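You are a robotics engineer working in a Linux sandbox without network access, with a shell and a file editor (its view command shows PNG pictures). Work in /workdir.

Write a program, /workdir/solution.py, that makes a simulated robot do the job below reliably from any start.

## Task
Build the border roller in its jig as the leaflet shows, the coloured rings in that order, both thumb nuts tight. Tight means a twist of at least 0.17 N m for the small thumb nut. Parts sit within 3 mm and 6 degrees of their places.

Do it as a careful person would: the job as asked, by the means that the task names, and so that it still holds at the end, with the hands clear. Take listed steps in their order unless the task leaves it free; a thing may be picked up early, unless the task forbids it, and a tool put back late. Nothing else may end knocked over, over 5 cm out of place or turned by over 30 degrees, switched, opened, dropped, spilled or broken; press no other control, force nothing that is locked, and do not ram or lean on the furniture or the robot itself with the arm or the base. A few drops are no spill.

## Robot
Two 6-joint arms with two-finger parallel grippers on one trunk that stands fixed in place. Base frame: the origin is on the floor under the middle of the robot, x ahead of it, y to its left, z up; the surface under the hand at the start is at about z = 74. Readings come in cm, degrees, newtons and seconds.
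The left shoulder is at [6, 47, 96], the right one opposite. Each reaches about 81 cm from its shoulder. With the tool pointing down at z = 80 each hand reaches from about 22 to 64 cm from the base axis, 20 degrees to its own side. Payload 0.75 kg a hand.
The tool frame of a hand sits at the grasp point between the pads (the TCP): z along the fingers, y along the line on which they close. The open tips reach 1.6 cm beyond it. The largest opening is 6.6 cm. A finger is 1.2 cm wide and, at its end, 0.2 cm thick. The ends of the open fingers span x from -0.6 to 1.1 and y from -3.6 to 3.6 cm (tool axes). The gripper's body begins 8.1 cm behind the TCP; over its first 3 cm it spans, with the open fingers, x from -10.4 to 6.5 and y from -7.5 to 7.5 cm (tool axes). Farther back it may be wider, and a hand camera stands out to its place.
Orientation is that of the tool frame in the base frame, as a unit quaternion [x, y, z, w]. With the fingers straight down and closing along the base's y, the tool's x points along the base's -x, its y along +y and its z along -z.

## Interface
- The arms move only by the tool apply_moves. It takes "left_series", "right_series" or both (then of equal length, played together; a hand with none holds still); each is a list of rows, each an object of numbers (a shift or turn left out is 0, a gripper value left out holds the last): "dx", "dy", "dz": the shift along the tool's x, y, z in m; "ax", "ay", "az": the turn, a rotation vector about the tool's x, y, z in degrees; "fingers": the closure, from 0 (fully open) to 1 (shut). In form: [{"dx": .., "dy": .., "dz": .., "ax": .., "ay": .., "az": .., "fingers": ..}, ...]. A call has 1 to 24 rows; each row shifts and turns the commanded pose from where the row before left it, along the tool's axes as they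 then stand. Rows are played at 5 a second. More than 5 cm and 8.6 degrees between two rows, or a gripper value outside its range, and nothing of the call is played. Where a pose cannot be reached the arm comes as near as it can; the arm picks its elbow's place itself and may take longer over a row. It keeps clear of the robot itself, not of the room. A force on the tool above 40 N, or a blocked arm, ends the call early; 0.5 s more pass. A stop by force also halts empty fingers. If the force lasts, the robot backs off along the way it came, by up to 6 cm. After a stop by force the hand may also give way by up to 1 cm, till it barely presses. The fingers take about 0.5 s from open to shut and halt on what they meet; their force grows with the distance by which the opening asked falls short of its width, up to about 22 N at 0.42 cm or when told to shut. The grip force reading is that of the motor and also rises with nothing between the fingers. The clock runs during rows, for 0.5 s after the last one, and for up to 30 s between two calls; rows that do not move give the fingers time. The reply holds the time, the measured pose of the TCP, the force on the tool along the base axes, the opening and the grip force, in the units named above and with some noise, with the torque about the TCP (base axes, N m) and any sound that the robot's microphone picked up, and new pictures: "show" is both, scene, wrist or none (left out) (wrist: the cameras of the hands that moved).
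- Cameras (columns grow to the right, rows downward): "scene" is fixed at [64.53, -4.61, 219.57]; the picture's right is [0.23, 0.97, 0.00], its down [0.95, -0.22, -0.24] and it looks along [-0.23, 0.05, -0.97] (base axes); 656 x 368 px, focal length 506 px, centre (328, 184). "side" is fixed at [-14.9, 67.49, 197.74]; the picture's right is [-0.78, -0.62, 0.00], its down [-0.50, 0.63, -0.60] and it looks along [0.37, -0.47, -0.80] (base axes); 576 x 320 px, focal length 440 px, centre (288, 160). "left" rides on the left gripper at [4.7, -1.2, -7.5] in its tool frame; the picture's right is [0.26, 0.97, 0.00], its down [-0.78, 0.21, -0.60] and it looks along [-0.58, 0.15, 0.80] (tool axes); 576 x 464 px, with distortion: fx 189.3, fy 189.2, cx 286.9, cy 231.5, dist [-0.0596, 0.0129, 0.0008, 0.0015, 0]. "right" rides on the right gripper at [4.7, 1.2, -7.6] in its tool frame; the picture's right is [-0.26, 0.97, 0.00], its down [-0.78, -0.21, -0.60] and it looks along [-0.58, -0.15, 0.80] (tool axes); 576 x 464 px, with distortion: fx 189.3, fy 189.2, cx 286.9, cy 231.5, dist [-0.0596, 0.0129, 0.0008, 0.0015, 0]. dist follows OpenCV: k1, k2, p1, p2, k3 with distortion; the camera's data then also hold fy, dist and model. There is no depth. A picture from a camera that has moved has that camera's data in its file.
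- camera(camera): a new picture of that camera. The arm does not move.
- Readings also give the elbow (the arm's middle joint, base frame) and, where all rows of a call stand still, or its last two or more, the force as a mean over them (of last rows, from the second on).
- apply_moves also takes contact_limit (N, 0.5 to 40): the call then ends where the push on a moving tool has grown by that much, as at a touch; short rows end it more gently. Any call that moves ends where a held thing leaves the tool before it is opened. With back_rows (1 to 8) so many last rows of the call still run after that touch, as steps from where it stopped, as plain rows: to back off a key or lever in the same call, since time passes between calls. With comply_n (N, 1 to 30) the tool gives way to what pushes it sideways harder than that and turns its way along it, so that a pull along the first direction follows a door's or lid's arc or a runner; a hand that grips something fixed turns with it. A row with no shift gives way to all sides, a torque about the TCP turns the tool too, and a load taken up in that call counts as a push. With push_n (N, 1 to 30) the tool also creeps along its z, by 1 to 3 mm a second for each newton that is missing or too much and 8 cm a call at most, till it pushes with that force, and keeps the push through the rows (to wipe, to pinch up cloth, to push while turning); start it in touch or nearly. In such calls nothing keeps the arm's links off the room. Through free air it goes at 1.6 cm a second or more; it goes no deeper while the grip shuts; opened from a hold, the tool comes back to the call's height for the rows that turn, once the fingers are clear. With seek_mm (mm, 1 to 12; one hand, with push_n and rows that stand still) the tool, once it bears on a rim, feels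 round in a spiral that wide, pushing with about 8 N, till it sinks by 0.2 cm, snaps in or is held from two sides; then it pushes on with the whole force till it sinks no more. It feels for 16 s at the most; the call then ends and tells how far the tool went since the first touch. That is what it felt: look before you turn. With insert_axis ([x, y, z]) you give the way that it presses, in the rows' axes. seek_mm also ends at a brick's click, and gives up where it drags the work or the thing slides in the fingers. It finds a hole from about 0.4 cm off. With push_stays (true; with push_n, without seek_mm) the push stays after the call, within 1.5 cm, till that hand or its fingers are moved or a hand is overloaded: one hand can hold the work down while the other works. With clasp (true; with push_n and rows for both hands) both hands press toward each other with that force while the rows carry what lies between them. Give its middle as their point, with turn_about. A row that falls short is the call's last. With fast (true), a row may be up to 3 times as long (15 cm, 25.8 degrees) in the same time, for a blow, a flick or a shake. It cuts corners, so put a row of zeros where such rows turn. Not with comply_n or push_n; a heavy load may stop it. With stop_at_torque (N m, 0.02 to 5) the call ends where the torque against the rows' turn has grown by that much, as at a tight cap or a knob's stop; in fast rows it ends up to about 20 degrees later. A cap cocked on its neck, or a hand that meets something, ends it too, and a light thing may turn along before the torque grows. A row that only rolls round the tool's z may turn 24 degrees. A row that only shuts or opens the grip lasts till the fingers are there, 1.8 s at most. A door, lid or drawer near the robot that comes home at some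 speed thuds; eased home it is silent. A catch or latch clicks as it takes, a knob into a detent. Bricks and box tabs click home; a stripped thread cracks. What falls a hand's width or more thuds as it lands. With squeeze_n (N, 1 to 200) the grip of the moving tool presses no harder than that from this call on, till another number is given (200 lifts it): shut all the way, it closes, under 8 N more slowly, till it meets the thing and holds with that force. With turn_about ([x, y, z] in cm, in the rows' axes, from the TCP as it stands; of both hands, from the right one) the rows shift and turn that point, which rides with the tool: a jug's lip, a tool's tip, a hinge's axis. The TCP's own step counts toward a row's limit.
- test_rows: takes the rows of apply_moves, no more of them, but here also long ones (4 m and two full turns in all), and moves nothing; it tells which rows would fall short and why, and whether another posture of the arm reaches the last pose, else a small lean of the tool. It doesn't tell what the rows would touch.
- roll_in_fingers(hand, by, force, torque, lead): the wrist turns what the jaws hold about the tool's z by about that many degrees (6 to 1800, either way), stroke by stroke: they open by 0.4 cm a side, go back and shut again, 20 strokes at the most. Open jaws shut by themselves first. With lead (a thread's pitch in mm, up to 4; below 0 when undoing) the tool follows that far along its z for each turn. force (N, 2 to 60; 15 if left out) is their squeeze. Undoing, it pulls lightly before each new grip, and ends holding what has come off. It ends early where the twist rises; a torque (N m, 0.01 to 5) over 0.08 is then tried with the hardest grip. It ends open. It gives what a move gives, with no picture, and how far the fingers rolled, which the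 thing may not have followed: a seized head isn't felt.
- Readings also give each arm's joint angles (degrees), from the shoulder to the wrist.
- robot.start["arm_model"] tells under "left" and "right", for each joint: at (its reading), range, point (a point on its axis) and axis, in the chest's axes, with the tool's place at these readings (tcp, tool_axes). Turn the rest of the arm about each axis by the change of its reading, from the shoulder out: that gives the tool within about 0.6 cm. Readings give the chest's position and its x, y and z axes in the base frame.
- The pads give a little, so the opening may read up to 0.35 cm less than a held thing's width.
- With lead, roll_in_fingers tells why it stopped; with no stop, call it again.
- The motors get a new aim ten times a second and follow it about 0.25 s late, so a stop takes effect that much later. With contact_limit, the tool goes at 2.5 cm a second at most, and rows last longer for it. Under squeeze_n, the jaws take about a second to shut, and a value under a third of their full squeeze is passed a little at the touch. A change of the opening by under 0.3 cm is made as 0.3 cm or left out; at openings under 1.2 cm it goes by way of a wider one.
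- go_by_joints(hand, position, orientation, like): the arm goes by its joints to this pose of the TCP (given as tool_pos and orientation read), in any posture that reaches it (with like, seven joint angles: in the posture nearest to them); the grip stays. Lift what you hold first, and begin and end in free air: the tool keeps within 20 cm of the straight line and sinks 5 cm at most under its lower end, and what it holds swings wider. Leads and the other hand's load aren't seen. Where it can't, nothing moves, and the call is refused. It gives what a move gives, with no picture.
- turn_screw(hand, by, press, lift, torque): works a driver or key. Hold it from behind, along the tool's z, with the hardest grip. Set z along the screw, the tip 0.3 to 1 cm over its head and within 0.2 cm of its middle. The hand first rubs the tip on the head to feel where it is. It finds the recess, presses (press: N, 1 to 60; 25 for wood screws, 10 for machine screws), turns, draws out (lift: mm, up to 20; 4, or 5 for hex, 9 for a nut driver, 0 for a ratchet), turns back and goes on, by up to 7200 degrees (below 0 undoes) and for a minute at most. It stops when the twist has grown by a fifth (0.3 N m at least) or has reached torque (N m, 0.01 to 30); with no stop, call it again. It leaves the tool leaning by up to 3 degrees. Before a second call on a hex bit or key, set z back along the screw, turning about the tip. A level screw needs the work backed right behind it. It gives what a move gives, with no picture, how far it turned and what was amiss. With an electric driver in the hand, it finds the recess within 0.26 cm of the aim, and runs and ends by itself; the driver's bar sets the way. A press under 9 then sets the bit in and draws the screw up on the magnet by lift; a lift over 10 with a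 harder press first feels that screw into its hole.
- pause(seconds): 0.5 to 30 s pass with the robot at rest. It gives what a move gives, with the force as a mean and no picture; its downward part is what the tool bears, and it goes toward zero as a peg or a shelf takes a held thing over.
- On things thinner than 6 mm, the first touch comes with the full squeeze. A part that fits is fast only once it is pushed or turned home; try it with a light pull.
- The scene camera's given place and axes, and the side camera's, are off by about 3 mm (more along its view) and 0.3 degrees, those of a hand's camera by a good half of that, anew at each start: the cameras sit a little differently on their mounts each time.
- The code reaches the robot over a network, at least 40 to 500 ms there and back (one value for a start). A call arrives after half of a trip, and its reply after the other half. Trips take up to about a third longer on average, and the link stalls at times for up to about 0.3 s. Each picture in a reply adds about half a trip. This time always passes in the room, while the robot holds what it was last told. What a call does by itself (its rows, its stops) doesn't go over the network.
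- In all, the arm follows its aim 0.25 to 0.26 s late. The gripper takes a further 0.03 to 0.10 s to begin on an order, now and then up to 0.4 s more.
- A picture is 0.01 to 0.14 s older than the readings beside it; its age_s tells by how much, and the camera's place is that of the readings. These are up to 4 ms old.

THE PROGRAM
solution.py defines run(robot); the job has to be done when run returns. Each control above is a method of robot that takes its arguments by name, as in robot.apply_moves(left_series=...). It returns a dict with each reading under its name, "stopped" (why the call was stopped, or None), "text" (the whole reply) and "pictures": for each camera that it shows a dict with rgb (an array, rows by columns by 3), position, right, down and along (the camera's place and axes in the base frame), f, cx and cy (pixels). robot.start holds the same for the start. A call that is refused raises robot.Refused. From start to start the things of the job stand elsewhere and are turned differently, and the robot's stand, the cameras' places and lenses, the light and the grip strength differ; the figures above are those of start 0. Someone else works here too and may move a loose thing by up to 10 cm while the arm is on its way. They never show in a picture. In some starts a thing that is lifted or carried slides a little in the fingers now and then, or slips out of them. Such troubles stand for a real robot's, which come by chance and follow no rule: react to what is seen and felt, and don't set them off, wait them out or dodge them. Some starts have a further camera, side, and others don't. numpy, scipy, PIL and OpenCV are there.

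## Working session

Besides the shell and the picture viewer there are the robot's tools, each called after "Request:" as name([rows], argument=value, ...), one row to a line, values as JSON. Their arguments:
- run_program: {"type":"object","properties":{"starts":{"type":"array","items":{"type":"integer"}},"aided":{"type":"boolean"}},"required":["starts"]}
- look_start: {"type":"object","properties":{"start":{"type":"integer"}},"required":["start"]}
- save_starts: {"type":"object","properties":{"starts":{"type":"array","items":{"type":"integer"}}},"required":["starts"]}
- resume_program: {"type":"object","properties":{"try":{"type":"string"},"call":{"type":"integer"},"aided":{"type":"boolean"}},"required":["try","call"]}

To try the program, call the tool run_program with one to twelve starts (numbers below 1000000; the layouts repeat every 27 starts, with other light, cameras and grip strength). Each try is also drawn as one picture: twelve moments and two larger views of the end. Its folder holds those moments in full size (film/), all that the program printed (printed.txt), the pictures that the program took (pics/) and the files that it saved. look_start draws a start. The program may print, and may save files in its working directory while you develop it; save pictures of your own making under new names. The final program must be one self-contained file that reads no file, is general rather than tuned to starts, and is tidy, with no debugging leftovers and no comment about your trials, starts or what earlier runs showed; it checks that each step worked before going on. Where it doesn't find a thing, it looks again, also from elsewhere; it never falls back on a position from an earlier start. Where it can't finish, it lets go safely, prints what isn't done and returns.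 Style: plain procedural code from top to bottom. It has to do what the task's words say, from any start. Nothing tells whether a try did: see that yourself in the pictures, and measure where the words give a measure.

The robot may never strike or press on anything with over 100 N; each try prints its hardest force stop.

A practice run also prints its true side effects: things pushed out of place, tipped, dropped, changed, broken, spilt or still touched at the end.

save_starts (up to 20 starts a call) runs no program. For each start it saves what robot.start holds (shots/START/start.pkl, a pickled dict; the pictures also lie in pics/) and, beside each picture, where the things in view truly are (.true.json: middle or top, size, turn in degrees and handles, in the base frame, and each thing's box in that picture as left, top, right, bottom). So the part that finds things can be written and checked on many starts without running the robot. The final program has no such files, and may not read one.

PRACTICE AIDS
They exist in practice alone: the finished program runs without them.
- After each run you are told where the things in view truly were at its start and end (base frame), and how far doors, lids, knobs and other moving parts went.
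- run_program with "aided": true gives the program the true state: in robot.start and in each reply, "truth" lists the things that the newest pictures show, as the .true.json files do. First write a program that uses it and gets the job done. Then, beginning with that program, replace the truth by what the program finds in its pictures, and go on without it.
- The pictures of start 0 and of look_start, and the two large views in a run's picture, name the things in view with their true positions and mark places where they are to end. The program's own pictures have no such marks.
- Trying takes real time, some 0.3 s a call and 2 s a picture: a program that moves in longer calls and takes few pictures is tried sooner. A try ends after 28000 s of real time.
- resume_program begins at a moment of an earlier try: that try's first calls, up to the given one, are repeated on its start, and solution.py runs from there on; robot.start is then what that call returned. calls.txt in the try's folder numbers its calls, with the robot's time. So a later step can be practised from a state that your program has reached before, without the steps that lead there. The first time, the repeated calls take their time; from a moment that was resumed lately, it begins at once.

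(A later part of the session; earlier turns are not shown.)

```bash
cd /workdir && cat src/g_work.py src/h_handle.py
```

```text
# ---------------------------------------------------------------- measuring the work in the jig

ORDER = ['bush', 'core', 'black ring', 'red ring', 'yellow ring', 'green ring', 'yellow ring', 'red ring', 'black ring',
         'end disc', 'bush', 'side plate', 'nut', 'nut']
PIVOT = pose(p=(0, -5.5, 1.0))
CORE_FOOT = BASE + KINDS['bush']['height']
CORE_TOP = CORE_FOOT + 8.5
NUT_TIGHT = SHOULDER + KINDS['side plate']['height']
NUT_LOOSE = NUT_TIGHT + 0.6


def keyed(kind):
    """Whether a part has the square hole that goes on the core."""
    return KINDS[kind]['period'] == 90 and kind != 'core'


def free_turn(kind):
    """The steps in which a part may be turned in its place; 0 where any turn will do."""
    return KINDS[kind]['period'] * (kind != 'core')


def next_seat(kind):
    """Where the next part belongs, in the frame's axes."""
    if kind == 'side plate':
        return pose(p=(0, STUD[1] / 2, SHOULDER))
    if kind == 'nut':
        return pose(p=(0, 0 if fitted('nut') else STUD[1], NUT_LOOSE))
    level = BASE + sum(KINDS[p['kind']]['height'] for p in fitted())
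    return fitted('core')[0]['seat'] @ pose(p=(level - CORE_FOOT) * EZ) if keyed(kind) else pose(p=level * EZ)


def catch_levels(kind):
    """The heights in the frame of the edges that a part may catch on."""
    return [CORE_TOP] if keyed(kind) else [THREAD_TOP] + [SHOULDER] * (kind in ('bush', 'core'))


def over_seat(part):
    """Whether a part that is not fitted yet is on the axle or the stud that it goes on."""
    return np.linalg.norm((inv(S['frame']) @ part['T'] - next_seat(part['kind']))[:2, 3]) < 1.2


def on_axle(kind):
    return [part for part in loose(kind) if over_seat(part)]


def move_frame(T):
    S['frame'] = squared(T)
    for part in fitted():
        part['T'] = S['frame'] @ part['seat']


def move_core(seat):
    """Puts the core, with the rings on it, at a pose in the frame."""
    change = seat @ inv(fitted('core')[0]['seat'])
    for part in fitted():
        if KINDS[part['kind']]['period'] == 90:
            part['seat'] = squared(change @ part['seat'])
    move_frame(S['frame'])


def move_board(T):
    """Puts the board, with the loose parts on it, at a new pose."""
    change = T @ inv(S['board'])
    for part in loose():
        if overhang(part['T'][:2, 3]) < 0:
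            part['T'] = change @ part['T']
    S['board'] = T


def placed(parts):
    return [(KINDS[p['kind']]['shapes'], p['T']) for p in parts]


def fit_work(view, others):
    """Fits the jig, the frame in it and the core on the frame, each within its play, and tells how well they match."""
    cores = fitted('core')
    spread = np.array([0.4, 0.4, 0.1, 0.08, 0.08, 0.4] + [0.04, 0.08, 0.015, 0.15 if cores else 0.6, 0.15, 1.5]
                      + [0.012, 0.012, 0.005, 0.1, 0.1, 20] * len(cores))
    for core in cores:
        starts = [core['T'] @ pose(rot(EZ, turn)) for turn in range(-15, 16, 3)]
        T = best_shift([view], KINDS['core']['shapes'], starts, shifts(0.2, 0.1), bodies() + others)
        move_core(inv(S['frame']) @ like_before(core['T'], T, 0))
    for reach in (6, 4, 3, 2, 2):
        stages = [([(JIG, S['jig'])], S['jig']), ([(FRAME, S['frame'])] + placed(fitted('side plate')), S['frame'] @ PIVOT)]
        stages += [(placed(p for p in fitted() if KINDS[p['kind']]['period'] == 90), core['T']) for core in cores]
        guesses = [S['board'], S['jig'] @ FRAME_IN_JIG @ PIVOT @ pose(rot(EX, 0.0 if cores else 1.2))]
        guesses += [like_before(S['frame'] @ pose(p=CORE_FOOT * EZ), core['T'], 0) for core in cores]
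        rows = []
        for k, (things, _) in enumerate(stages):
            for shapes, T in things:
                J, offset, weight = edge_misfits(view, shapes, T, bodies() + others, reach)
                blocks = [np.c_[J[:, :3], J[:, 3:] + np.radians(np.cross((T - at)[:3, 3], J[:, :3]))] * (i <= k)
                          for i, (_, at) in enumerate(stages)]
                rows.append((np.hstack(blocks), offset, weight, np.full(len(J), 0.3 if shapes[0]['half'][0] > 2.5 else 1.0)))
        J, offset, weight, share = map(np.concatenate, zip(*rows))
        gone = np.concatenate([between(guess, at) for guess, (_, at) in zip(guesses, stages)])
        step = robust_step(J, offset, weight * share, gone, spread, reach)
        moves = [nudged(at, s) @ inv(at) for (_, at), s in zip(stages, step.reshape(-1, 6))]
        for core in cores:
            move_core(inv(S['frame']) @ moves[2] @ core['T'])
        S['jig'] = moves[0] @ S['jig']
        move_frame(moves[0] @ moves[1] @ S['frame'])
    return (weight * share * np.exp(-0.5 * ((offset - J @ step) / 0.6) ** 2)).sum() / (share.sum() + 8)


def see_held(hand, view, others=()):
    """Measures how the part sits in the fingers, also after it has slid in them."""
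    arm, tool = S[hand], tool_pose(hand, view['q'])
    shapes, before, spread = KINDS[arm['part']['kind']]['shapes'], tool @ arm['grip'], (0.15, 0.15, 0.15, 2, 2, 2)
    T, match = fit([view], shapes, before, spread, others)
    if match < 0.6:
        starts = [tool @ pose(rot(EY, tilt), 1.2 * EZ) @ pose(p=-1.2 * EZ) @ arm['grip'] for tilt in range(-30, 31, 5)]
        steps = shifts(1.0, 0.1)[:, :2] @ np.c_[tool[:3, [0, 2]].T, np.zeros((2, 3))]
        slid, better = fit([view], shapes, best_shift([view], shapes, starts, steps, others), spread, others)
        T, match = (slid, better) if better > match + 0.1 else (T, match)
    change = between(arm['grip'], inv(tool) @ T)
    steady = np.linalg.norm(change[:3]) < 0.1 and np.linalg.norm(change[3:]) < 2
    arm['grip'] = nudged(arm['grip'], change * (0.4 if steady else 1.0))
    arm['part']['T'] = tool @ arm['grip']
    return match


def see_work(hand, view):
    """Measures the held part and the work in the jig in one picture, and searches wider where the work has moved."""
    arm = S[hand]
    if arm['part']:
        see_held(hand, view, bodies())
    held = placed([arm['part']] if arm['part'] else [])
    jig, frame, cores = S['jig'], S['frame'], [core['seat'] for core in fitted('core')]

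    def fit_from(shift):
        S['jig'] = shifted(jig, shift)
        move_frame(shifted(frame, shift))
        for seat in cores:
            move_core(seat)
        return fit_work(view, held)
    steps, things = shifts(1.5, 0.1), [(JIG, jig), (FRAME, frame)] + placed(fitted())
    scores = sum(shift_scores(view, shapes, T, steps, bodies() + held)[0] for shapes, T in things)
    starts = [np.zeros(3), steps[np.argmax(scores), :3]]
    matches = [fit_from(shift) for shift in starts[:1 + (np.linalg.norm(starts[1]) > 0.15)]]
    if len(matches) > 1 and matches[1] < matches[0] + 0.02:
        fit_from(starts[0])
    if max(matches) < 0.25:
        S['astray'] = True
        raise Trouble('the frame is not where it was')
    slid = (S['jig'] - S['board'])[:3, 3] * [1, 1, 0]
    if np.linalg.norm(slid) > 0.5:
        move_board(shifted(S['board'], slid))
    return max(matches)


def fit_upright(view, part, starts, steps):
    """Pose and match of a part that stands near one of some poses on the frame."""
    shapes, others = KINDS[part['kind']]['shapes'], bodies(part)
    return fit([view], shapes, best_shift([view], shapes, starts, steps, others), (0.05, 0.05, 0.2, 0.5, 0.5, 3), others, (3, 2, 2))


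def find_on_axle(part, view):
    """Pose and match of a part that is on its seat, stuck above it or caught on an edge."""
    kind = part['kind']
    seat = like_before(S['frame'] @ next_seat(kind), part['T'], free_turn(kind))
    room = catch_levels(kind)[-1] - next_seat(kind)[2, 3]
    upward = shifts(0, 1, np.arange(-0.3, 0.31, 0.05))
    T, match = fit_upright(view, part, [seat], upward)
    stuck = fit_upright(view, part, [seat @ pose(p=h * EZ) for h in np.arange(0.6, room + 0.3, 0.6)], upward)
    caught = fit_upright(view, part, [seat @ pose(rot(EZ, turn), room * EZ) for turn in range(-40, 41, 10)], shifts(0.4, 0.1))
    higher = max(stuck, caught, key=lambda f: f[1])
    return higher if higher[1] > match + 0.1 else (T, match)


def find_board_again():
    """Finds the board anew, with all that stands on it."""
    T = locate_board()
    move_board(T)
    S.update(jig=T, astray=False)
    move_frame(T @ FRAME_IN_JIG)


# ---------------------------------------------------------------- choosing how to take a part

TIP_HEIGHT = {'core': 4.0, 'nut': 0.45, 'green ring': 0.3, 'side plate': 0.1}
DRAG_DEPTH = 0.4


def grasp(kind, heading, lean):
    """The tool's pose in a part's axes, with the pads on its middle and the tips just above its foot."""
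    R = leaning(heading, lean)
    pad = np.array([0.3 + np.clip(0.05 + 0.012 * lean, -0.35, 0.35), 0, 1.6])
    lowest = min((R @ ([x, 0, 1.6] - pad))[2] for x in (-0.2, 0.8))
    return pose(R, (TIP_HEIGHT.get(kind, 0.15) - lowest) * EZ - R @ pad)


def wide(kind):
    return min(KINDS[kind]['width'] + (0.9 if kind == 'nut' else 1.4), FULL_OPENING)


def ease(hand, T):
    """From 1 for an easy posture down to 0 at a joint's limit, the full stretch, a straight wrist or the trunk."""
    q = joints_for(hand, T)
    if q is None:
        return -1.0
    high = JOINT_HIGH - np.maximum(q, q + bending(hand, q, S[hand]['errors']))
    spare = [(q[2] - 26) / 14, (q[4] - 10) / 14, (140 - abs(q[3])) / 70, (165 - abs(q[5])) / 40,
             high[1] / 5, high[2] / 12, high[4] / 12, trunk_room(hand, q) / 1.2]
    return min(*spare, 1.0) - (abs(q[3]) + abs(q[5])) / 900


def rate(hand, T, rise, pieces, points):
    """How easy and how clear a pose and the way straight up from it are."""
    merit = ease(hand, T)
    if merit <= 0 or height_over_board(pieces, T) < 0:
        return -1.0
    merit = min(merit, ease(hand, shifted(T, rise * EZ)))
    return min([merit] + [clearance(pieces, shifted(T, h * EZ), points) / 0.7 for h in np.linspace(0, rise, 3) if merit > 0])


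def top_grasps(kind, leans):
    """Grasps on a part that stands on its foot, each with its flaw."""
    headings = {'core': [(90 * k + d, abs(d) / 50) for k in range(4) for d in (-18, -9, 0, 9, 18)],
                'side plate': [(90, 0), (270, 0)]}.get(kind, [(heading, 0) for heading in range(0, 360, 4 if kind == 'nut' else 6)])
    return [(shifted(grasp(kind, heading, lean), higher * EZ), askew + higher / 2 + max(lean - 30, 0) / 100)
            for lean in leans for heading, askew in headings for higher in ((0, 0.3) if kind == 'nut' else (0,))]


def can_stand(G):
    """Whether a part that is held by a grasp can be stood on the board."""
    return G[2, 2] < -0.3 and height_over_board(HAND_BODY, S['board'] @ G) > 0


def side_grasps(kind, T):
    """Grasps on a fallen part, each with its flaw; the best let it be stood on its foot again."""
    down = np.degrees(np.arctan2(-T[2, 1], -T[2, 0]))
    down -= wrap(down, 90) * (kind == 'core')
    options = [shifted(grasp(kind, down + 180 * (way < 0), way * lean), 0.45 * rot(EZ, down) @ EX)
               for way in (1, -1) for lean in range(30, 136, 3)]
    return [(G, abs(G[2, 2] + 0.7) / 2 if can_stand(G) else 0.7) for G in options]


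def head_grasps():
    """Grasps on a nut that stands on its head, each with its flaw; they slant so that it can be laid on its side."""
    return [(END_FOR_END @ shifted(G, -0.28 * EZ), flaw) for G, flaw in top_grasps('nut', (48, 54))]


def misses_near(T):
    """How often the fingers have missed a part at about this pose of the tool."""
    return sum(np.linalg.norm(between(T, missed) * [25, 25, 25, 1, 1, 1]) < 30 for missed in S['misses'])


def grasps(hand, part, leans, points):
    """The grasps that a hand can use on a part, each with its merit."""
    kind, pieces = part['kind'], hand_pieces(wide(part['kind']))
    sunk = resting(kind, part['T'][:2, 3], 0)[2, 3] - part['T'][2, 3]
    T = shifted(part['T'], np.clip(sunk, 0, 0.5) * (part['T'][2, 2] > 0.995) * EZ)
    options = head_grasps() if on_head(T) else side_grasps(kind, T) if fallen(T) else top_grasps(kind, leans)
    rated = [(rate(hand, T @ G, 5, pieces, points) * (1 - flaw) * 0.4 ** misses_near(T @ G), G) for G, flaw in options]
    return [(merit, G) for merit, G in rated if merit > 0]


def release_level(kind, G):
    """How low in the frame a part is carried: to its seat, or till the hand's body nears the top of the axle."""
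    return max(THREAD_TOP - G[2, 3] + 7.0 / G[2, 2], next_seat(kind)[2, 3] + 0.15)


def best_turn(hand, part, G):
    """Merit and pose of the best way in which a part, held by a grasp, can be let down to its seat."""
    kind, seat = part['kind'], next_seat(part['kind'])
    pieces, points = hand_pieces(KINDS[kind]['width'] + 0.8), obstacles(part)
    low = max(release_level(kind, G), seat[2, 3] + 0.5)
    turns = np.arange(0, 360, free_turn(kind)) if free_turn(kind) else np.arange(-90, 91, 10) - heading_of(G)
    options = [S['frame'] @ seat @ pose(rot(EZ, turn)) for turn in turns]
    rated = [(rate(hand, shifted(T, (low - seat[2, 3]) * EZ) @ G, THREAD_TOP + 0.8 - low, pieces, points), T) for T in options]
    return max(rated, key=lambda o: o[0])


def plan_fitting(parts):
    """The best part, hand and grasp to bring one of some like parts straight to its seat, with its merit."""
    best = (0.0, None, None, None)
    for part in (p for p in parts if not fallen(p['T'])):
        for hand in SIDE:
            options = grasps(hand, part, (30, 40, 50) if part['kind'] in ('side plate', 'nut') else (30, 38), obstacles(part))
            for merit, G in sorted(options, key=lambda o: -o[0]):
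                if merit > best[0]:
                    merit = min(merit, best_turn(hand, part, G)[0] * (G[2, 2] / -0.87))
                    best = max(best, (merit, part, hand, G), key=lambda b: b[0])
    return best


def plan_moving(part, points):
    """The best hand and grasp just to pick a part up, with its merit."""
    leans = range(10, 61, 5) if part['kind'] == 'nut' else range(10, 51, 10)
    options = [(merit, hand, G) for hand in SIDE for merit, G in grasps(hand, part, leans, points)]
    return max(options, key=lambda o: o[0], default=(0.0, None, None))


def on_its_side(kind, G):
    """The pose, from a spot of the board, in which a part lies on its side with a grasp coming from above."""
    T = shifted(lying(kind, S['board'][:2, 3], 0, FALLEN_TILTS.get(kind, (90,))[-1]), -S['board'][:3, 3])
    return T @ pose(rot(EZ, -heading_of(G) + 180 * (G[2, 0] > 0)))


def handiness(hand, kind, T, points):
    """How well a hand can take a part that lies at a pose, when it comes about straight from its shoulder."""
    pieces, facing = hand_pieces(wide(kind)), azimuth(hand, T[:3, 3])
    if fallen(T):
        return max(rate(hand, T @ G, 5, pieces, points) * (1 - flaw) for G, flaw in side_grasps(kind, T) if can_stand(G))
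    if kind == 'side plate':
        return max(rate(hand, T @ grasp(kind, heading, 40), 5, pieces, points) for heading in (90, 270))
    return np.median([rate(hand, shifted(grasp(kind, facing + d, 30), T[:3, 3]), 5, pieces, points) for d in (-30, 0, 30)])


def free_spot(hand, part, G):
    """A pose on the board, upright if the grasp allows, where this hand can put a part and the one nearest to its seat take it."""
    kind, points = part['kind'], np.r_[obstacles(part), roller_points()]
    taker = min(SIDE, key=lambda h: np.linalg.norm((S['frame'] @ next_seat(kind))[:3, 3] - shoulder(h)))
    pieces, best = hand_pieces(wide(kind)), (-1.0, None)
    rest = np.eye(4) if can_stand(G) or kind == 'side plate' else on_its_side(kind, G)
    size = 3.8 if kind == 'side plate' or kind == 'core' and fallen(rest) else KINDS[kind]['radius']
    for spot in lattice(S['board'], BOARD_HALF - 4, 2.0).reshape(-1, 3):
        gap = np.linalg.norm(points[:, :2] - spot[:2], axis=1).min() - size
        bound = min(gap / 2.5, 1.0) - np.linalg.norm(spot - S['frame'][:3, 3]) / 100
        for d in sorted(range(-60, 61, 20) if G[2, 2] < -0.7 and G[2, 0] < 0 else range(-160, 161, 20), key=abs):
            T = pose(rot(EZ, azimuth(hand, spot) + d - heading_of(rest @ G)), spot) @ rest
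            merit = min(bound, rate(hand, T @ G, 5, pieces, points)) if bound > max(best[0], 0) else -1
            if merit > max(best[0], 0):
                best = max(best, (min(merit, max(handiness(taker, kind, T, points), merit / 10)), T), key=lambda b: b[0])
    if best[1] is None:
        raise Trouble('no free spot for the ' + kind)
    return best[1]


def roller_points():
    """Points on the roller as it will stand when it is built."""
    return apply(S['frame'], np.concatenate([outline([cylinder(2.65, (z, z + 1))], np.zeros(3), 0.6)[0] for z in range(2, 10, 2)]))


def plan_drag(part):
    """Hand, tool pose and shift by which the shut fingertips, set in a part's hole, draw it to where it can be taken."""
    kind, points, pieces = part['kind'], obstacles(part), hand_pieces(0)
    info, place = KINDS[kind], part['T'][:3, 3]
    low, built = points[points[:, 2] < place[2] + info['height'] + 0.3, :2], np.r_[points, roller_points()]
    ways = []
    for way in (length * rot(EZ, turn) @ EX for turn in range(0, 360, 15) for length in (2, 4, 6.5, 9, 12)):
        path = place[:2] + np.linspace(0.2, 1, 8)[:, None] * way[:2]
        free = np.linalg.norm(low - path[:, None], axis=2).min() > info['radius'] + 0.3
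        if free and all((overhang(xy) < -0.5) == (overhang(place[:2]) < 0) for xy in path):
            poses = [(hand, shifted(grasp(kind, azimuth(hand, place + way) + d, lean), place + way))
                     for hand in SIDE for d in range(-45, 46, 15) for lean in (30, 45)]
            gain = max(rate(hand, T, 5, hand_pieces(wide(kind)), built) for hand, T in poses)
            ways.append((gain - np.linalg.norm(way) / 40, way))
    starts, tips = [], corners((-0.1, 0.7), (0,), (1.6,))
    for hand in SIDE:
        for R in (leaning(azimuth(hand, place) + d, lean) @ rot(EZ, roll)
                  for d in range(-40, 41, 5) for lean in range(24, 57, 4) for roll in range(-120, 121, 10)):
            T = pose(R, place + (info['height'] - DRAG_DEPTH) * EZ - min(tips @ R.T, key=lambda tip: tip[2]))
            starts.append((rate(hand, T, 4, pieces, points) * (0.5 - 0.6 * R[2, 2]), hand, T))
    best = (0.0, None, None, None)
    for merit, hand, T in sorted(starts, key=lambda s: -s[0])[:30]:
        for gain, way in sorted(ways, key=lambda w: -w[0]):
            if min(merit, gain) > best[0]:
                along = [rate(hand, shifted(T, share * way), 3, pieces, points) for share in (0.25, 0.5, 0.75, 1)]
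                best = max(best, (min(merit, gain, *along), hand, T, way), key=lambda b: b[0])
    return best


# ---------------------------------------------------------------- taking and putting down

def lose(part):
    """Strikes a part off the list, so that it is searched for from where it was last."""
    S.update(parts=[p for p in S['parts'] if p is not part], lost_at=part['T'][:3, 3])


def fit_near(part, view):
    """Pose and match of a loose part at or near its last place, on its foot, fallen over or on its head."""
    kind, others, xy = part['kind'], bodies(part), middle_of(part['kind'], part['T'])[:2]
    best = fit_loose([view], kind, xy, others, 0.8)
    if best[1] < 0.55:
        spots = [spot for spot, _ in colour_spots([view], kind) if 0.5 < np.linalg.norm(spot - xy) < 4]
        best = max([best] + [fit_loose([view], kind, spot, others, 0.8) for spot in spots], key=lambda f: f[1])
    best, aslant = right_way_round(view, kind, *best, others), bool(abs(part['T'][2, 2]) < 0.95)
    if kind != 'side plate' and (aslant or best[1] < 0.5):
        T, match = right_way_round(view, kind, *fit_fallen([view], kind, xy, others, [part['T']] * aslant), others)
        gain = match * brass_weight(view, kind, T) - best[1] * brass_weight(view, kind, best[0])
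        best = (T, match) if (gain > 0.03 if aslant else gain > 0.12 and match > 0.42) else best
    return best


def see_again(part, view):
    """Measures a loose part anew where it was last seen."""
    kind, before = part['kind'], part['T']
    T, match = find_on_axle(part, view) if over_seat(part) else fit_near(part, view)
    if match < 0.26:
        lose(part)
        raise Trouble('the %s is not where it was' % kind)
    part['T'] = like_before(T, before, KINDS[kind]['period'])
    change = between(before, part['T'])
    if np.linalg.norm(change[:2]) > 1.2 or np.linalg.norm(change[3:]) > 15:
        raise Trouble('the %s has moved' % kind)
    return match


def let_go(hand):
    """Opens the fingers a little; the part that they held counts as loose where it is."""
    arm = S[hand]
    part, arm['part'] = arm['part'], None
    if part:
        part.update(state='loose', T=tool_pose(hand) @ arm['grip'])
    set_fingers(hand, min(max(arm['width'], 2.0) + 1.1, FULL_OPENING))
    arm['touching'] = False


def take(hand, part, G):
    """Grips a part and lifts it a little."""
    kind, arm = part['kind'], S[hand]
    use(hand)
    see_again(part, travel(hand, shifted(part['T'] @ G, (5.5 if kind == 'core' else 4.5) * EZ), wide(kind), show=True))
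    take_aim(hand)
    hover = 0.9 + (KINDS[kind]['width'] / 2 + 0.45 if fallen(part['T']) else KINDS[kind]['height'])
    view = glide(hand, shifted(part['T'] @ G, hover * EZ), show=True)
    if on_head(part['T']) or not fallen(part['T']):
        see_again(part, view)
    goal = part['T'] @ G
    if rate(hand, goal, hover, hand_pieces(wide(kind)), obstacles(part)) <= 0:
        raise Trouble('the fingers have no room round the ' + kind)
    settle(hand, shifted(goal, hover * EZ), 0.25, 2)
    glide(hand, shifted(goal, 0.25 * EZ), 0.5)
    if (tool_pose(hand) - goal)[2, 3] < 0.65:
        settle(hand, goal, 0.1)
    grip = inv(tool_pose(hand)) @ part['T']
    if np.linalg.norm((tool_pose(hand) - goal)[:3, 3]) < 0.35:
        set_fingers(hand, 0)
    if not holds(hand, kind):
        S['misses'].append(goal)
        let_go(hand)
        lift(hand, 4)
        if not over_seat(part):
            lose(part)
        raise Trouble('the fingers missed the ' + kind)
    grip[1, 3] = 0
    if kind in ('core', 'side plate'):
        grip = grip @ pose(rot(EZ, wrap(heading_of(inv(grip)), 90)))
    arm.update(part=part, grip=grip)
    part['state'] = 'held'
    see_held(hand, lift(hand, 3, show=True))


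def put_down(hand, T):
    """Sets the held part down on the board, lets go and looks where it lies."""
    arm = S[hand]
    part = arm['part']
    see_held(hand, travel(hand, shifted(T, 2.5 * EZ) @ inv(arm['grip']), show=True))
    goal = T @ inv(arm['grip'])
    glide(hand, shifted(goal, 0.3 * EZ), 0.6)
    arm['touching'] = True
    settle(hand, goal, 0.12, 2)
    let_go(hand)
    see_again(part, lift(hand, 5, show=True))


def drag(part, hand, T, way):
    """Draws a part along the board with the shut fingertips in its hole."""
    arm, reach = S[hand], shifted(T, -part['T'][:3, 3])

    def over(height):
        return shifted(reach, part['T'][:3, 3] + height * EZ)
    use(hand)
    see_again(part, travel(hand, over(3.5), 0, show=True))
    take_aim(hand)
    see_again(part, glide(hand, over(1.5), show=True))
    settle(hand, over(DRAG_DEPTH + 0.35), 0.1)
    start, deeper, arm['touching'] = over(0), 0.1, True
    part['T'] = shifted(part['T'], way)
    for share in np.r_[0, 0, np.linspace(0, 1, int(np.linalg.norm(way)) + 1)[1:] ** 1.5]:
        glide(hand, shifted(start, share * way - deeper * EZ), 0.5)
        deeper = np.clip(deeper + 0.7 * (tool_pose(hand) - start)[2, 3], -0.1, 0.45)
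    view = lift(hand, 3.5, show=True)
    arm['touching'] = False
    see_again(part, view)


def relocate(part):
    """Takes a part to a free spot or, where no hand can grip it, draws it out of its corner."""
    kind = part['kind']
    merit, hand, G = plan_moving(part, obstacles(part))
    if merit < 0.3 and kind not in ('core', 'side plate', 'nut') and not over_seat(part):
        better, *how = plan_drag(part)
        if better > merit:
            drag(part, *how)
            return
    if hand is None:
        lose(part)
        raise Trouble('the %s is out of reach' % kind)
    spot = free_spot(hand, part, G)
    take(hand, part, G)
    put_down(hand, spot)
    part['relaid'] = True


def hemmed_in():
    """The loose parts that lie so close behind the jig that no hand could take them once the roller stands."""
    near = [p for p in loose() if np.linalg.norm((p['T'] - S['frame'])[:2, 3]) < 20 and not over_seat(p)]
    return [p for p in near if plan_moving(p, np.r_[obstacles(p), roller_points()])[0] < 0.45]


def fetch(kind):
    """Gets a part of a kind into a hand that can bring it to its seat, by way of a free spot if need be."""
    for _ in range(3):
        parts = on_axle(kind) or loose(kind)
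        merit, part, hand, G = plan_fitting(parts)
        if part and (merit > 0.55 or part.pop('relaid', False) or over_seat(part)):
            take(hand, part, G)
            return hand
        relocate(max(parts, key=lambda p: plan_moving(p, obstacles(p))[0]))
    raise Trouble('no hand can bring the %s to its place' % kind)
```

```bash
cd /workdir && cat src/i_stack.py src/k_main.py; cat t74.py
```

```text
# ---------------------------------------------------------------- putting parts on the axle

def held_pose(hand):
    return tool_pose(hand) @ S[hand]['grip']


def level_of(hand):
    """The height of the held part's foot in the jig."""
    return apply(inv(S['jig']), held_pose(hand)[:3, 3])[2]


def target(hand, level):
    """The pose of the held part when it is right over its seat at a height in the frame."""
    kind = S[hand]['part']['kind']
    seat = next_seat(kind)
    seat[2, 3] = level
    return like_before(S['frame'] @ seat, S[hand]['chosen'], free_turn(kind))


def steer(hand, poses, pace, show=False):
    """Takes the held part through some poses in one call."""
    tools = [tool_pose(hand)] + [T @ inv(S[hand]['grip']) for T in poses]
    return follow(hand, [q for A, B in zip(tools, tools[1:]) for q in line(hand, A, B, pace)], show=show)


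def align(hand, T, within, degrees, tries):
    """Brings the held part to a pose by the readings."""
    for _ in range(tries):
        miss = between(held_pose(hand), T)
        if abs(miss[5]) > degrees or np.linalg.norm(miss[3:5]) > 1.2 or np.linalg.norm(miss[:3]) > 0.6:
            steer(hand, [T], 0.7)
        elif np.linalg.norm(miss[:2]) > within or abs(miss[2]) > 0.1:
            follow(hand, [trim(hand, miss[:3], 0.8)])
        else:
            break


def dip(hand, depth):
    """Lowers the tool by the shoulder joint alone, which keeps it closest to a straight way."""
    q = S[hand]['q']
    turn = np.degrees(depth / levers(hand, q)[2]) * np.eye(6)[1]
    follow(hand, [q + turn * share for share in (0.35, 0.7, 1.0)])


def peck(hand, edge, aside):
    """Lowers the held part lightly on the edge that it has to pass."""
    easy = edge > catch_levels(S[hand]['part']['kind'])[-1]
    align(hand, nudged(target(hand, edge + 0.25), aside), 0.08 if easy else 0.04, 1.0, 6)
    S[hand]['touching'] = True
    dip(hand, level_of(hand) - edge + 0.45)
    if 0.1 < edge - level_of(hand) < 0.5:
        dip(hand, 0.35)


def tipped(T, low, degrees, along, height):
    """A pose tipped down toward a level direction, and shifted along it and upward."""
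    return nudged(T, np.r_[along * low + height * EZ, degrees * np.cross(EZ, low)])


def low_corner(hand, goal, tilt):
    """The direction of the corner that the hand can tip the held ring toward, if any; away from the frame's post is best."""
    arm = S[hand]
    pieces, points = hand_pieces(arm['width']), obstacles(arm['part'])
    ways = sorted((goal[:3, :3] @ rot(EZ, turn) @ EX for turn in range(45, 360, 90)), key=lambda way: -way @ S['frame'][:3, 1])
    rated = [(min(rate(hand, tipped(goal, way, tilt, 0, 0.2) @ inv(arm['grip']), 1, pieces, points), 0.2), way) for way in ways]
    merit, low = max(rated, key=lambda o: o[0])
    return low if merit > 0 else None


def hook(hand, edge, aside, tilt):
    """Tips the held ring, dips its low corner past the core's, draws the two corners together and rights it."""
    goal, gap, over, hover = nudged(target(hand, edge), aside), 0.04 + 0.011 * tilt, 0.03 + 0.007 * tilt, 0.018 * tilt - 0.1
    low = low_corner(hand, goal, tilt)
    if low is None:
        peck(hand, edge, aside)
        return
    align(hand, tipped(goal, low, tilt, gap, hover + 0.45), 0.08, 1.5, 4)
    S[hand]['touching'] = True
    for stage in ([(tilt, gap, hover)], [(tilt, -over, hover)], [(7, -over, -0.1)], [(0, -over / 2, -0.4), (0, 0, -0.65)]):
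        steer(hand, [tipped(goal, low, *step) for step in stage], 0.2)
    if 0.1 < edge - level_of(hand) < 0.5:
        take_aim(hand)
        dip(hand, 0.5)


def seek(hand, edge, aside):
    """Lets the robot feel round on the edge that the held part has to pass."""
    arm = S[hand]
    align(hand, nudged(target(hand, edge + 0.4), aside), 0.08, 1.0, 4)
    below = joints_for(hand, shifted(tool_pose(hand), -2 * EZ))
    arm['touching'] = True
    send(hand, [arm['aim']] * 3, push_n=2, seek_mm=3, insert_axis=unit((inv(fk(hand, arm['q'])) @ fk(hand, below))[:3, 3]).tolist())


def is_past(hand, edge):
    """Whether the held part is past an edge and upright, first by the readings and then by a picture."""
    if edge - level_of(hand) < 0.42:
        return False
    see_held(hand, look(hand), bodies())
    return edge - level_of(hand) > 0.25 and held_pose(hand)[2, 2] > np.cos(np.radians(8))


def pass_edge(hand, edge):
    """Tries in turn, measuring anew each time, till the held part has passed an edge."""
    arm = S[hand]
    kind = arm['part']['kind']
    for attempt in range(12):
        ahead, left = S['chance'].normal(size=2) * min(attempt / 4, 1) * [0.06, 0.04]
        aside = np.r_[rot(EZ, heading_of(tool_pose(hand))) @ [ahead + 0.05 * (not keyed(kind)), left, 0], 0, 0, 0]
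        if attempt in ((7, 11) if keyed(kind) else (3, 7, 11)):
            seek(hand, edge, aside)
        elif keyed(kind):
            hook(hand, edge, aside, 22 if attempt % 2 else 10)
        else:
            peck(hand, edge, aside)
        if is_past(hand, edge):
            return
        lift(hand, edge + 0.4 - level_of(hand), 0.3)
        arm['touching'] = False
        see_work(hand, steer(hand, [target(hand, edge + 0.5 if edge == SHOULDER else THREAD_TOP + 0.8)], 0.7, show=True))
    raise Trouble('the %s does not go on' % kind)


def seat_views(kind):
    """Pictures of the next seat from several sides, taken one by one as they are asked for."""
    seat = S['frame'] @ pose(p=[*next_seat(kind)[:2, 3], THREAD_TOP + 1.5])
    for hand in sorted(SIDE, key=lambda h: np.linalg.norm(seat[:3, 3] - shoulder(h))):
        for turn in (-25, 25):
            T = shifted(grasp('bush', azimuth(hand, seat[:3, 3]) + turn, 35), seat[:3, 3])
            if ease(hand, T) > 0.1:
                use(hand)
                yield travel(hand, T, FULL_OPENING, show=True)


def check_seat(part, first_views=()):
    """Looks whether a part has got down to its seat, from further sides if in doubt; if not, it stays a loose part."""
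    kind, seat = part['kind'], next_seat(part['kind'])
    part['T'] = like_before(S['frame'] @ seat, part['T'], free_turn(kind))
    found = []
    for view in chain(first_views, seat_views(kind)):
        see_work(view['hand'], view)
        T, match = find_on_axle(part, view)
        at, colour = inv(S['frame']) @ T, colour_match(view, kind, T, bodies(part)) * (kind != 'bush')
        found.append((max(0.7 * match, np.sqrt(match * colour)) * (at[2, 3] > seat[2, 3] - 0.5), at))
        if found[-1][0] > 0.38 and at[2, 3] < seat[2, 3] + 0.35:
            break
    surety, at = max(found, key=lambda f: f[0], default=(0.0, seat))
    part['T'] = S['frame'] @ at
    if surety < 0.33:
        lose(part)
        raise Trouble('the %s is not on the frame' % kind)
    if at[2, 3] > seat[2, 3] + 0.35:
        part['stuck'] = True
        raise Trouble('the %s is not down on its seat' % kind)
    part.update(state='fitted', seat=seat if keyed(kind) else like_before(seat, at, free_turn(kind)))
    move_frame(S['frame'])


def put_on(hand):
    """Threads the held part on, lets it down as far as the hand can follow and lets go."""
    arm = S[hand]
    part = arm['part']
    kind = part['kind']
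    merit, arm['chosen'] = best_turn(hand, part, inv(arm['grip']))
    if merit <= 0:
        raise Trouble('the %s sits badly in the fingers' % kind)
    see_work(hand, travel(hand, target(hand, THREAD_TOP + 1.0) @ inv(arm['grip']), show=True))
    for edge in catch_levels(kind):
        pass_edge(hand, edge)
    depth = level_of(hand) - release_level(kind, inv(arm['grip']))
    if depth > 0.1:
        glide(hand, shifted(tool_pose(hand), -depth * S['frame'][:3, 2]), 0.5)
    rise = THREAD_TOP + 1.2 - level_of(hand)
    let_go(hand)
    check_seat(part, [lift(hand, max(rise, 1.0), show=True)])


# ---------------------------------------------------------------- the job

PATIENCE = 1500.0


def free_hands():
    """Empties the hands after a setback: what they hold is set down, and what has slipped out is looked for."""
    for hand in SIDE:
        arm = S[hand]
        part, arm['touching'] = arm['part'], False
        if part and holds(hand, part['kind']):
            put_down(hand, free_spot(hand, part, inv(arm['grip'])))
        elif part or arm['shut']:
            let_go(hand)
            if part and not over_seat(part):
                lose(part)


def still_to_do():
    nuts = sum(nut.get('tight', False) for nut in fitted('nut'))
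    return ['fit the ' + kind for kind in ORDER[len(fitted()):]] + ['tighten a nut'] * (2 - nuts)


def fit_next(kind):
    """Fits a part of a kind; one that is found nowhere on the table is looked for on the axle."""
    if missing(kind):
        S['parts'].append({'kind': kind, 'T': S['frame'] @ next_seat(kind), 'state': 'loose'})
    unchecked = [part for part in on_axle(kind) if not part.pop('stuck', False)]
    if unchecked:
        check_seat(unchecked[0])
    else:
        put_on(fetch(kind))


def next_step(setbacks):
    """Puts right what a setback has left, and then clears the ground behind the jig, tightens a nut or fits the next part."""
    free_hands()
    if S['astray']:
        find_board_again()
    if S['lost_at'] is not None or any(map(missing, ORDER[len(fitted()):][:1])):
        place, S['lost_at'] = S['lost_at'], None
        search(S['board'][:3, 3] if place is None else place)
    awkward = hemmed_in() if len(fitted()) == 2 and setbacks < 6 else []
    slack = [nut for nut in fitted('nut') if not nut.get('tight')]
    if awkward:
        relocate(awkward[0])
    elif slack:
        tighten(slack[0])
    else:
        fit_next(ORDER[len(fitted())])


def withdraw(hand):
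    """Opens a hand that is still over the work and parks it."""
    if not parked(hand):
        let_go(hand)
        lift(hand, 3)
        park(hand)


def succeeds(step, *arguments):
    """Takes a step and tells whether it went well; a fit or a plan that has no answer counts as a setback too."""
    try:
        step(*arguments)
    except (Trouble, ValueError) as trouble:
        print('Setback:', trouble)
        return False
    return True


def work():
    """Goes on step by step till the job is done or no step has gone well for a long while."""
    setbacks, went_well = 0, S['clock']
    for _ in range(120):
        if not still_to_do() or S['clock'] > went_well + PATIENCE:
            break
        setbacks, went_well = (0, S['clock']) if succeeds(next_step, setbacks) else (setbacks + 1, went_well)
    succeeds(free_hands)
    for hand in SIDE:
        succeeds(withdraw, hand)


def run(robot):
    """Surveys the table, builds the roller and says what, if anything, is left undone."""
    S.clear()
    S.update(robot=robot, parts=[], misses=[], lost_at=None, astray=False, chance=np.random.default_rng(0))
    for hand in SIDE:
        S[hand] = {'errors': np.zeros(len(ERROR_SPREAD)), 'learnt': np.zeros((2, 6)),
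                   'part': None, 'touching': False, 'shut': False}
    note(robot.start)
    if succeeds(survey):
        work()
    print('Not done: %s.' % ', '.join(still_to_do()) if still_to_do() else 'The roller is built and both nuts are tight.')
from dev import *
for n,hand in ((282,'right'),(331,'left')):
    S.clear(); S.update(pickle.load(open('runs/045_start67/cp_%d.pkl'%n,'rb')))
    arm=S[hand]; part=arm['part']
    print('---',n,part['kind'],'level',level_of(hand),'q',arm['q'],'over seat',over_seat(dict(part,T=held_pose(hand))),'tool',tool_pose(hand)[:3,3],'lean',np.degrees(np.arccos(-tool_pose(hand)[2,2])))
    for lv in (10.3,11,12,13,13.5,13.9):
        T=target(hand,lv)@inv(arm['grip']); q=joints_for(hand,T); t=ik(hand,inv(stand(hand,arm['errors']))@T)
        print(lv,q,t,'%.2f'%ease(hand,T), 'hd %.0f'%(heading_of(T)-azimuth(hand,T[:3,3])))
    m,T=best_turn(hand,part,inv(arm['grip'])); print('best turn',m,heading_of(T@inv(arm['grip']))-azimuth(hand,T[:3,3]))
    def follow(hand,path,*a,**k):
        for q in path[:9]: print('   ',(inv(S['frame'])@tool_pose(hand,q)@arm['grip'])[:3,3])
        raise Trouble('x')
    try: free_hands()
    except Trouble: pass
```

```bash
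cd /workdir && cat dev.py; cat src/z_dev.py; cat src/f_survey.py; grep -n "" runs/045_start67/printed.txt | sed -n 1,200p | cut -c1-200 | head -150
```

```text
import pickle,sys,json,glob,time
for _f in sorted(glob.glob('/workdir/src/[a-k]_*.py')): exec(compile(open(_f).read(),_f,'exec'))
from scipy.optimize import least_squares
np.set_printoptions(linewidth=200,suppress=True,precision=2,legacy='1.25')
def save(n,im): cv2.imwrite('/workdir/v/'+n+'.png',im[:,:,::-1])
def grid(ims,cols):
    H=max(i.shape[0] for i in ims);W=max(i.shape[1] for i in ims)
    ims=[cv2.copyMakeBorder(i,0,H-i.shape[0],0,W-i.shape[1],0) for i in ims]
    while len(ims)%cols: ims.append(ims[0]*0)
    return np.vstack([np.hstack(ims[r:r+cols]) for r in range(0,len(ims),cols)])
def zoom(view,uvs,size=400,centre=None,half=None,label='',gamma=0.75):
    if not isinstance(uvs,list): uvs=[uvs]
    if centre is None or half is None: al=np.concatenate(uvs)
    if centre is None: centre=(al.min(0)+al.max(0))/2
    if half is None: half=max((al.max(0)-al.min(0)).max()/2+10,20)
    sc=size/2/half
    A=np.array([[sc,0,size/2-sc*centre[0]],[0,sc,size/2-sc*centre[1]]])
    im=cv2.warpAffine(view['rgb'],A,(size,size),flags=cv2.INTER_CUBIC)
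    im=(255*(im/255.)**gamma).astype(np.uint8)
    for uv,col in zip(uvs,[(0,255,0),(255,0,255),(0,255,255),(255,255,0),(255,128,0)]*4):
        for u,v in uv@A[:,:2].T+A[:,2]:
            if abs(u)<3000 and abs(v)<3000: cv2.circle(im,(int(round(u)),int(round(v))),1,col,-1)
    cv2.putText(im,str(label),(3,13),0,0.45,(255,255,0),1)
    return im
def load(run,start='*'):
    f=glob.glob('/workdir/runs/%03d_start%s/log.pkl'%(run,start))[0]
    st,views,log=pickle.load(open(f,'rb')); S.clear(); S.update(st)
    for v in views:
        if v['rgb'].ndim<3: v['rgb']=cv2.imdecode(v['rgb'],1)
        v['img']=cv2.GaussianBlur(v['rgb'].astype(np.float32),(0,0),0.6)
    return views,log,int(f.split('start')[1].split('/')[0])
def truth(s): return json.load(open(f'/workdir/shots/{s%27}/pics/000_scene.true.json'))['things']


# ---- dev
import pickle, time
DEV = {'n': 0, 'log': [], 'truth': None, 'views': [], 'quiet': False, 't0': time.time()}
np.set_printoptions(linewidth=200, suppress=True, precision=2, legacy='1.25')
_out = []
def say(*a):
    _out.append('%4d %4.0f ' % (DEV['n'], DEV.get('last', {}).get('clock', 0)) + ' '.join('%.2f' % x if isinstance(x, float) else str(x) for x in a))
    with open('dev.txt', 'a') as f: f.write(_out[-1] + '\n')
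_print = print
def print(*a): say(*a); _print(DEV['n'], *a)
class Enough(Exception): pass
def enough(): raise Enough
class Spy:
    def __init__(self, robot): self.r = robot; self.start = robot.start; self.Refused = robot.Refused
    def __getattr__(self, name):
        f = getattr(self.r, name)
        def call(**kw):
            r = f(**kw); DEV['n'] += 1; DEV['last'] = r
            if r.get('truth'): DEV['truth'] = r['truth']
            DEV['log'].append((DEV['n'], name, kw, {k: v for k, v in r.items() if k != 'pictures'}))
            extra = [l for l in r['text'].split('\n') if l and not l.startswith(('left_', 'right_', 'chest', 'left j', 'right j', 'clock', 'truth', 'the left tool went', 'the right tool went', 'stops so far'))]
            if extra and name != 'camera': say('   TEXT', str(extra)[:200])
            return r
        return call
def slim(v): return {k: x for k, x in v.items() if k != 'img'}
def state(): return pickle.loads(pickle.dumps({k: v for k, v in S.items() if k != 'robot'}))
def wrap_fn(name, after, before=None):
    f = globals()[name]
    def g(*a, **k):
        if before: before(*a, **k)
        r = f(*a, **k); after(r, *a, **k); return r
    globals()[name] = g
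def checkpoint(tag):
    pickle.dump(state(), open('cp_%d.pkl' % DEV['n'], 'wb')); say('CP', tag, 'real %.0f' % (time.time() - DEV['t0']))
def restore(robot, folder, n):
    S.clear(); S.update(pickle.load(open('/workdir/runs/%s/cp_%d.pkl' % (folder, n), 'rb'))); S['robot'] = Spy(robot); DEV['n'] = n
def dump():
    for v in DEV['views']: v['rgb'] = cv2.imencode('.jpg', v['rgb'], [cv2.IMWRITE_JPEG_QUALITY, 98, cv2.IMWRITE_JPEG_SAMPLING_FACTOR, cv2.IMWRITE_JPEG_SAMPLING_FACTOR_444])[1]
    pickle.dump((state(), DEV['views'], DEV['log']), open('log.pkl', 'wb'))
def rel(hand, goal):
    m = between(goal, held_pose(hand)); h = rot(EZ, -heading_of(tool_pose(hand)))
    return 'f%.2f l%.2f z%.2f t%.1f,%.1f y%.1f' % (*(h @ m[:3]), *(h @ m[3:]))
def _view(v, hand, reply): v['n'] = DEV['n']; DEV['views'].append(dict(slim(v), S=state()))
wrap_fn('hand_view', _view)
for _m in ('peck', 'hook', 'seek'):
    wrap_fn(_m, lambda r, hand, edge, aside, *a, m=_m: say('  ', m, edge, 'OK' if edge - level_of(hand) > 0.42 else 'no', rel(hand, target(hand, edge)), 'hd %.0f' % (heading_of(tool_pose(hand)) - azimuth(hand, tool_pose(hand)[:3, 3]))))
wrap_fn('see_held', lambda r, hand, *a: say('     held', r, between(DEV['g'], S[hand]['grip'])), lambda hand, *a: DEV.update(g=S[hand]['grip']))
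wrap_fn('see_work', lambda r, hand, v: say('     work', r, 'moved', between(DEV['f'], S['frame'])[[0, 1, 2, 5]], 'jig', S['jig'][:3, 3]), lambda *a: DEV.update(f=S['frame']))
wrap_fn('see_again', lambda r, part, v: say('     again', r, between(DEV['p'], part['T'])), lambda part, v: DEV.update(p=part['T']))
wrap_fn('find_on_axle', lambda r, part, v: say('     axle', r[1], (inv(S['frame']) @ r[0] - next_seat(part['kind']))[:3, 3]))
wrap_fn('colour_match', lambda r, *a: say('     colour', r))
wrap_fn('low_corner', lambda r, hand, *a: say('     low', hand, r))
wrap_fn('is_past', lambda r, hand, edge: DEV['p0'] and say('     past', r, edge - level_of(hand), 'tilt', np.degrees(np.arccos(min(held_pose(hand)[2, 2], 1)))), lambda hand, edge: DEV.update(p0=edge - level_of(hand) > 0.42))
wrap_fn('see_nut', lambda r, *a: say('     nut', r))
wrap_fn('swing', lambda r, hand, nut, a, b, **k: a - b > 40 and say('   stroke', hand, a - b, 'twist', float(S[hand]['twist']), 'w', float(S[hand]['width']), between(nut_grasp(nut, b), tool_pose(hand))[:3]))
wrap_fn('feel_twists', lambda r, *a: say('   felt', r[0]))
wrap_fn('plan_drag', lambda r, part: say(' drag', part['kind'], r[0], r[1], part['T'][:3, 3], r[3], r[1] and 'lean %.0f roll %.0f' % (np.degrees(np.arccos(-r[2][2, 2])), np.degrees(np.arctan2(r[2][2, 1], -r[2][2, 0])))))
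wrap_fn('put_down', lambda r, hand, T: say(' put down', hand, T[:3, 3]))
wrap_fn('plan_fitting', lambda r, parts: say(' plan', parts[0]['kind'], r[0], r[2], r[1] and r[1]['T'][:3, 3]))
wrap_fn('plan_moving', lambda r, part, points: r[0] < 0.6 and say(' move', part['kind'], r[0], r[1], part['T'][:3, 3]))
wrap_fn('take', lambda r, hand, part, G: say(' took', S[hand]['width'], DEV['last'].get(hand + '_gripper_force'), between(inv(G), S[hand]['grip'])))
wrap_fn('find_fallen', lambda r, views, kind, place: say(' fallen', kind, r[1], r[0] is not None and (middle_of(kind, r[0]), r[0][:3, 2])))
wrap_fn('fit_fallen', lambda r, views, kind, *a: len(views) == 1 and say('     fit_fallen', kind, r[1], middle_of(kind, r[0]), r[0][:3, 2]))
wrap_fn('fit_loose', lambda r, views, kind, *a: len(views) == 1 and r[1] < 0.45 and say('     fit_loose', kind, r[1], r[0][:3, 3]))
wrap_fn('list_parts', lambda r, views, *a: say(' list', len(views), r, len(S['parts'])))
wrap_fn('next_step', lambda r, n: None, lambda n: (checkpoint(still_to_do()[0]), DEV.get('stop', lambda: 0)()))
_run = run
def run(robot):
    try: dev_run(robot)
    except Enough: pass
    finally: dump(); _print('real %.0f s' % (time.time() - DEV['t0']))


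# ---------------------------------------------------------------- looking round

# Places over the board (x, y toward the hand's own side) from which a hand looks, with its heading and lean.
LOOKOUTS = [(-12, 30, -15, 0), (-1, 28, -40, 25), (-2, 21, -80, 10), (-13, 14, -10, 0), (-4, 10, -15, 25),
            (-9, 3, -65, 15), (0, 6, -50, 30)]
MORE_LOOKOUTS = [(-8, 34, 10, 10), (-14, 22, -45, 5), (-6, 16, -100, 15), (4, 34, -10, 20), (3, 18, -20, 30), (-18, 6, -30, 0)]


def park(hand):
    """Takes a hand to its own side, where it hides nothing and is not in the other's way."""
    T = pose(leaning(-15 * SIDE[hand], 10), (33, 52 * SIDE[hand], 101))
    if 'frame' in S:
        travel(hand, T)
    else:
        follow(hand, arc(hand, S[hand]['q'], joints_for(hand, T)))


def parked(hand):
    return abs(tool_pose(hand)[1, 3]) > 45


def use(hand):
    """Sends the other hand out of the way before this one works."""
    other = 'left' if hand == 'right' else 'right'
    if not parked(other):
        park(other)


def locate_board():
    """Parks both hands and gives the board's pose from the scene camera or, failing that, from the side."""
    for hand in SIDE:
        park(hand)
    for camera in 2 * [name for name in ('scene', 'side') if name in S['robot'].start['pictures']]:
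        picture = S['robot'].camera(camera=camera)['pictures'][camera]
        T = find_board(make_view(picture, camera_pose(picture)))
        if T is not None:
            return T
    raise Trouble('the board is not to be seen')


def lookout(hand, x, y, heading, lean):
    """A pose high over a place of the board, leaning as much more as the reach needs."""
    side = SIDE[hand]
    for more in range(0, 45, 5):
        T = S['board'] @ pose(leaning(heading * side, lean + more), (x, y * side, 21.5))
        q = joints_for(hand, T)
        if q is not None and q[2] > 40:
            return T
    return None


def look_round(hand, places):
    use(hand)
    poses = [lookout(hand, *place) for place in places]
    return [travel(hand, T, FULL_OPENING, show=True) for T in poses if T is not None]


def learn_arm(hand):
    """Pictures of the board from several postures, with the arm's errors fitted to the board's outline in them."""
    views = look_round(hand, LOOKOUTS)
    for _ in range(2):
        if calibrate(hand, views, [], (30, 20, 10, 5, 3))[1] > 0.7:
            return views
        views += look_round(hand, MORE_LOOKOUTS)
        S[hand]['errors'] = np.zeros(len(ERROR_SPREAD))
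    raise Trouble('the %s hand does not make out the board' % hand)


def missing(kind):
    return sum(p['kind'] == kind for p in S['parts']) < KINDS[kind]['count']


def list_parts(views):
    """Adds the parts that are not known yet, the surest first, and tells whether all are known now."""
    found = [(merit, kind, T) for kind in filter(missing, KINDS) for T, merit in find_parts(views, kind, bodies())]
    for merit, kind, T in sorted(found, key=lambda f: -f[0]):
        if merit > 0.22 and missing(kind) and unclaimed(T):
            S['parts'].append({'kind': kind, 'T': T, 'state': 'loose'})
    return not any(map(missing, KINDS))


def search(place):
    """Looks round a place, then over the whole table and at last for parts that have fallen over, till all are known again."""
    hand = 'left' if place[1] > S['board'][1, 3] + 2 else 'right'
    side, views = SIDE[hand], []
    for heading in azimuth(hand, place) + np.array([0, -50, 50]):
        x, y, _ = apply(inv(S['board']), place) - 10 * rot(EZ, heading) @ EX
        views += look_round(hand, [(x, side * y, side * heading, 0)])
        if views and list_parts(views):
            return
    for places in (LOOKOUTS, MORE_LOOKOUTS):
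        for hand in sorted(SIDE, key=lambda h: -SIDE[h] * side):
            views += look_round(hand, places)
            if list_parts(views):
                return
    for kind in filter(missing, KINDS):
        T, match = find_fallen(views, kind, place)
        if match > 0.33:
            S['parts'].append({'kind': kind, 'T': T, 'state': 'loose'})


def survey():
    """Finds the board, the errors of both arms and the parts."""
    for hand in SIDE:
        take_aim(hand)
    S['board'] = locate_board()
    S.update(jig=S['board'], frame=S['board'] @ FRAME_IN_JIG @ pose(rot(EX, 1.4), 0.14 * EZ))
    views = {hand: learn_arm(hand) for hand in ('right', 'left')}
    if not list_parts(views['left'] + views['right']):
        S['lost_at'] = S['board'][:3, 3]
    for hand in ('right', 'left'):
        things = [(BOARD, S['board'], [1e-3] * 6), (JIG, S['board'], [1e-3] * 6), (FRAME, S['frame'], [0.1, 0.1, 0.1, 1, 1, 1])]
        things += [(KINDS[p['kind']]['shapes'], p['T'], [0.2, 0.2, 0.03, 0.2, 0.2, 3]) for p in S['parts']]
        poses = calibrate(hand, views[hand], things, (3, 2))[0]
        S['frame'] = poses[2]
        for part, T in zip(S['parts'], poses[3:]):
            part['T'] = T
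1:282 Setback: a pose is beyond the reach of the right arm
2:288 Setback: the black ring has moved
3:290 Setback: the black ring is not where it was
4:303 Setback: the frame is not where it was
5:312 Setback: the black ring is not where it was
6:331 Setback: a pose is beyond the reach of the left arm
7:350 Setback: the frame is not where it was
8:362 Setback: the black ring has moved
9:410 Setback: the bush is out of reach
10:448 Setback: the bush is not on the frame
11:485 Setback: the bush is not on the frame
12:522 Setback: the bush is not on the frame
13:559 Setback: the bush is not on the frame
14:596 Setback: the bush is not on the frame
15:633 Setback: the bush is not on the frame
16:670 Setback: the bush is not on the frame
17:705 Setback: the bush has moved
18:705 Setback: the bush is out of reach
19:744 Setback: the bush is not on the frame
20:781 Setback: the bush is not on the frame
21:818 Setback: the bush is not on the frame
22:821 Not done: fit the bush, fit the side plate, fit the nut, fit the nut, tighten a nut, tighten a nut.
23:real 3026 s
```

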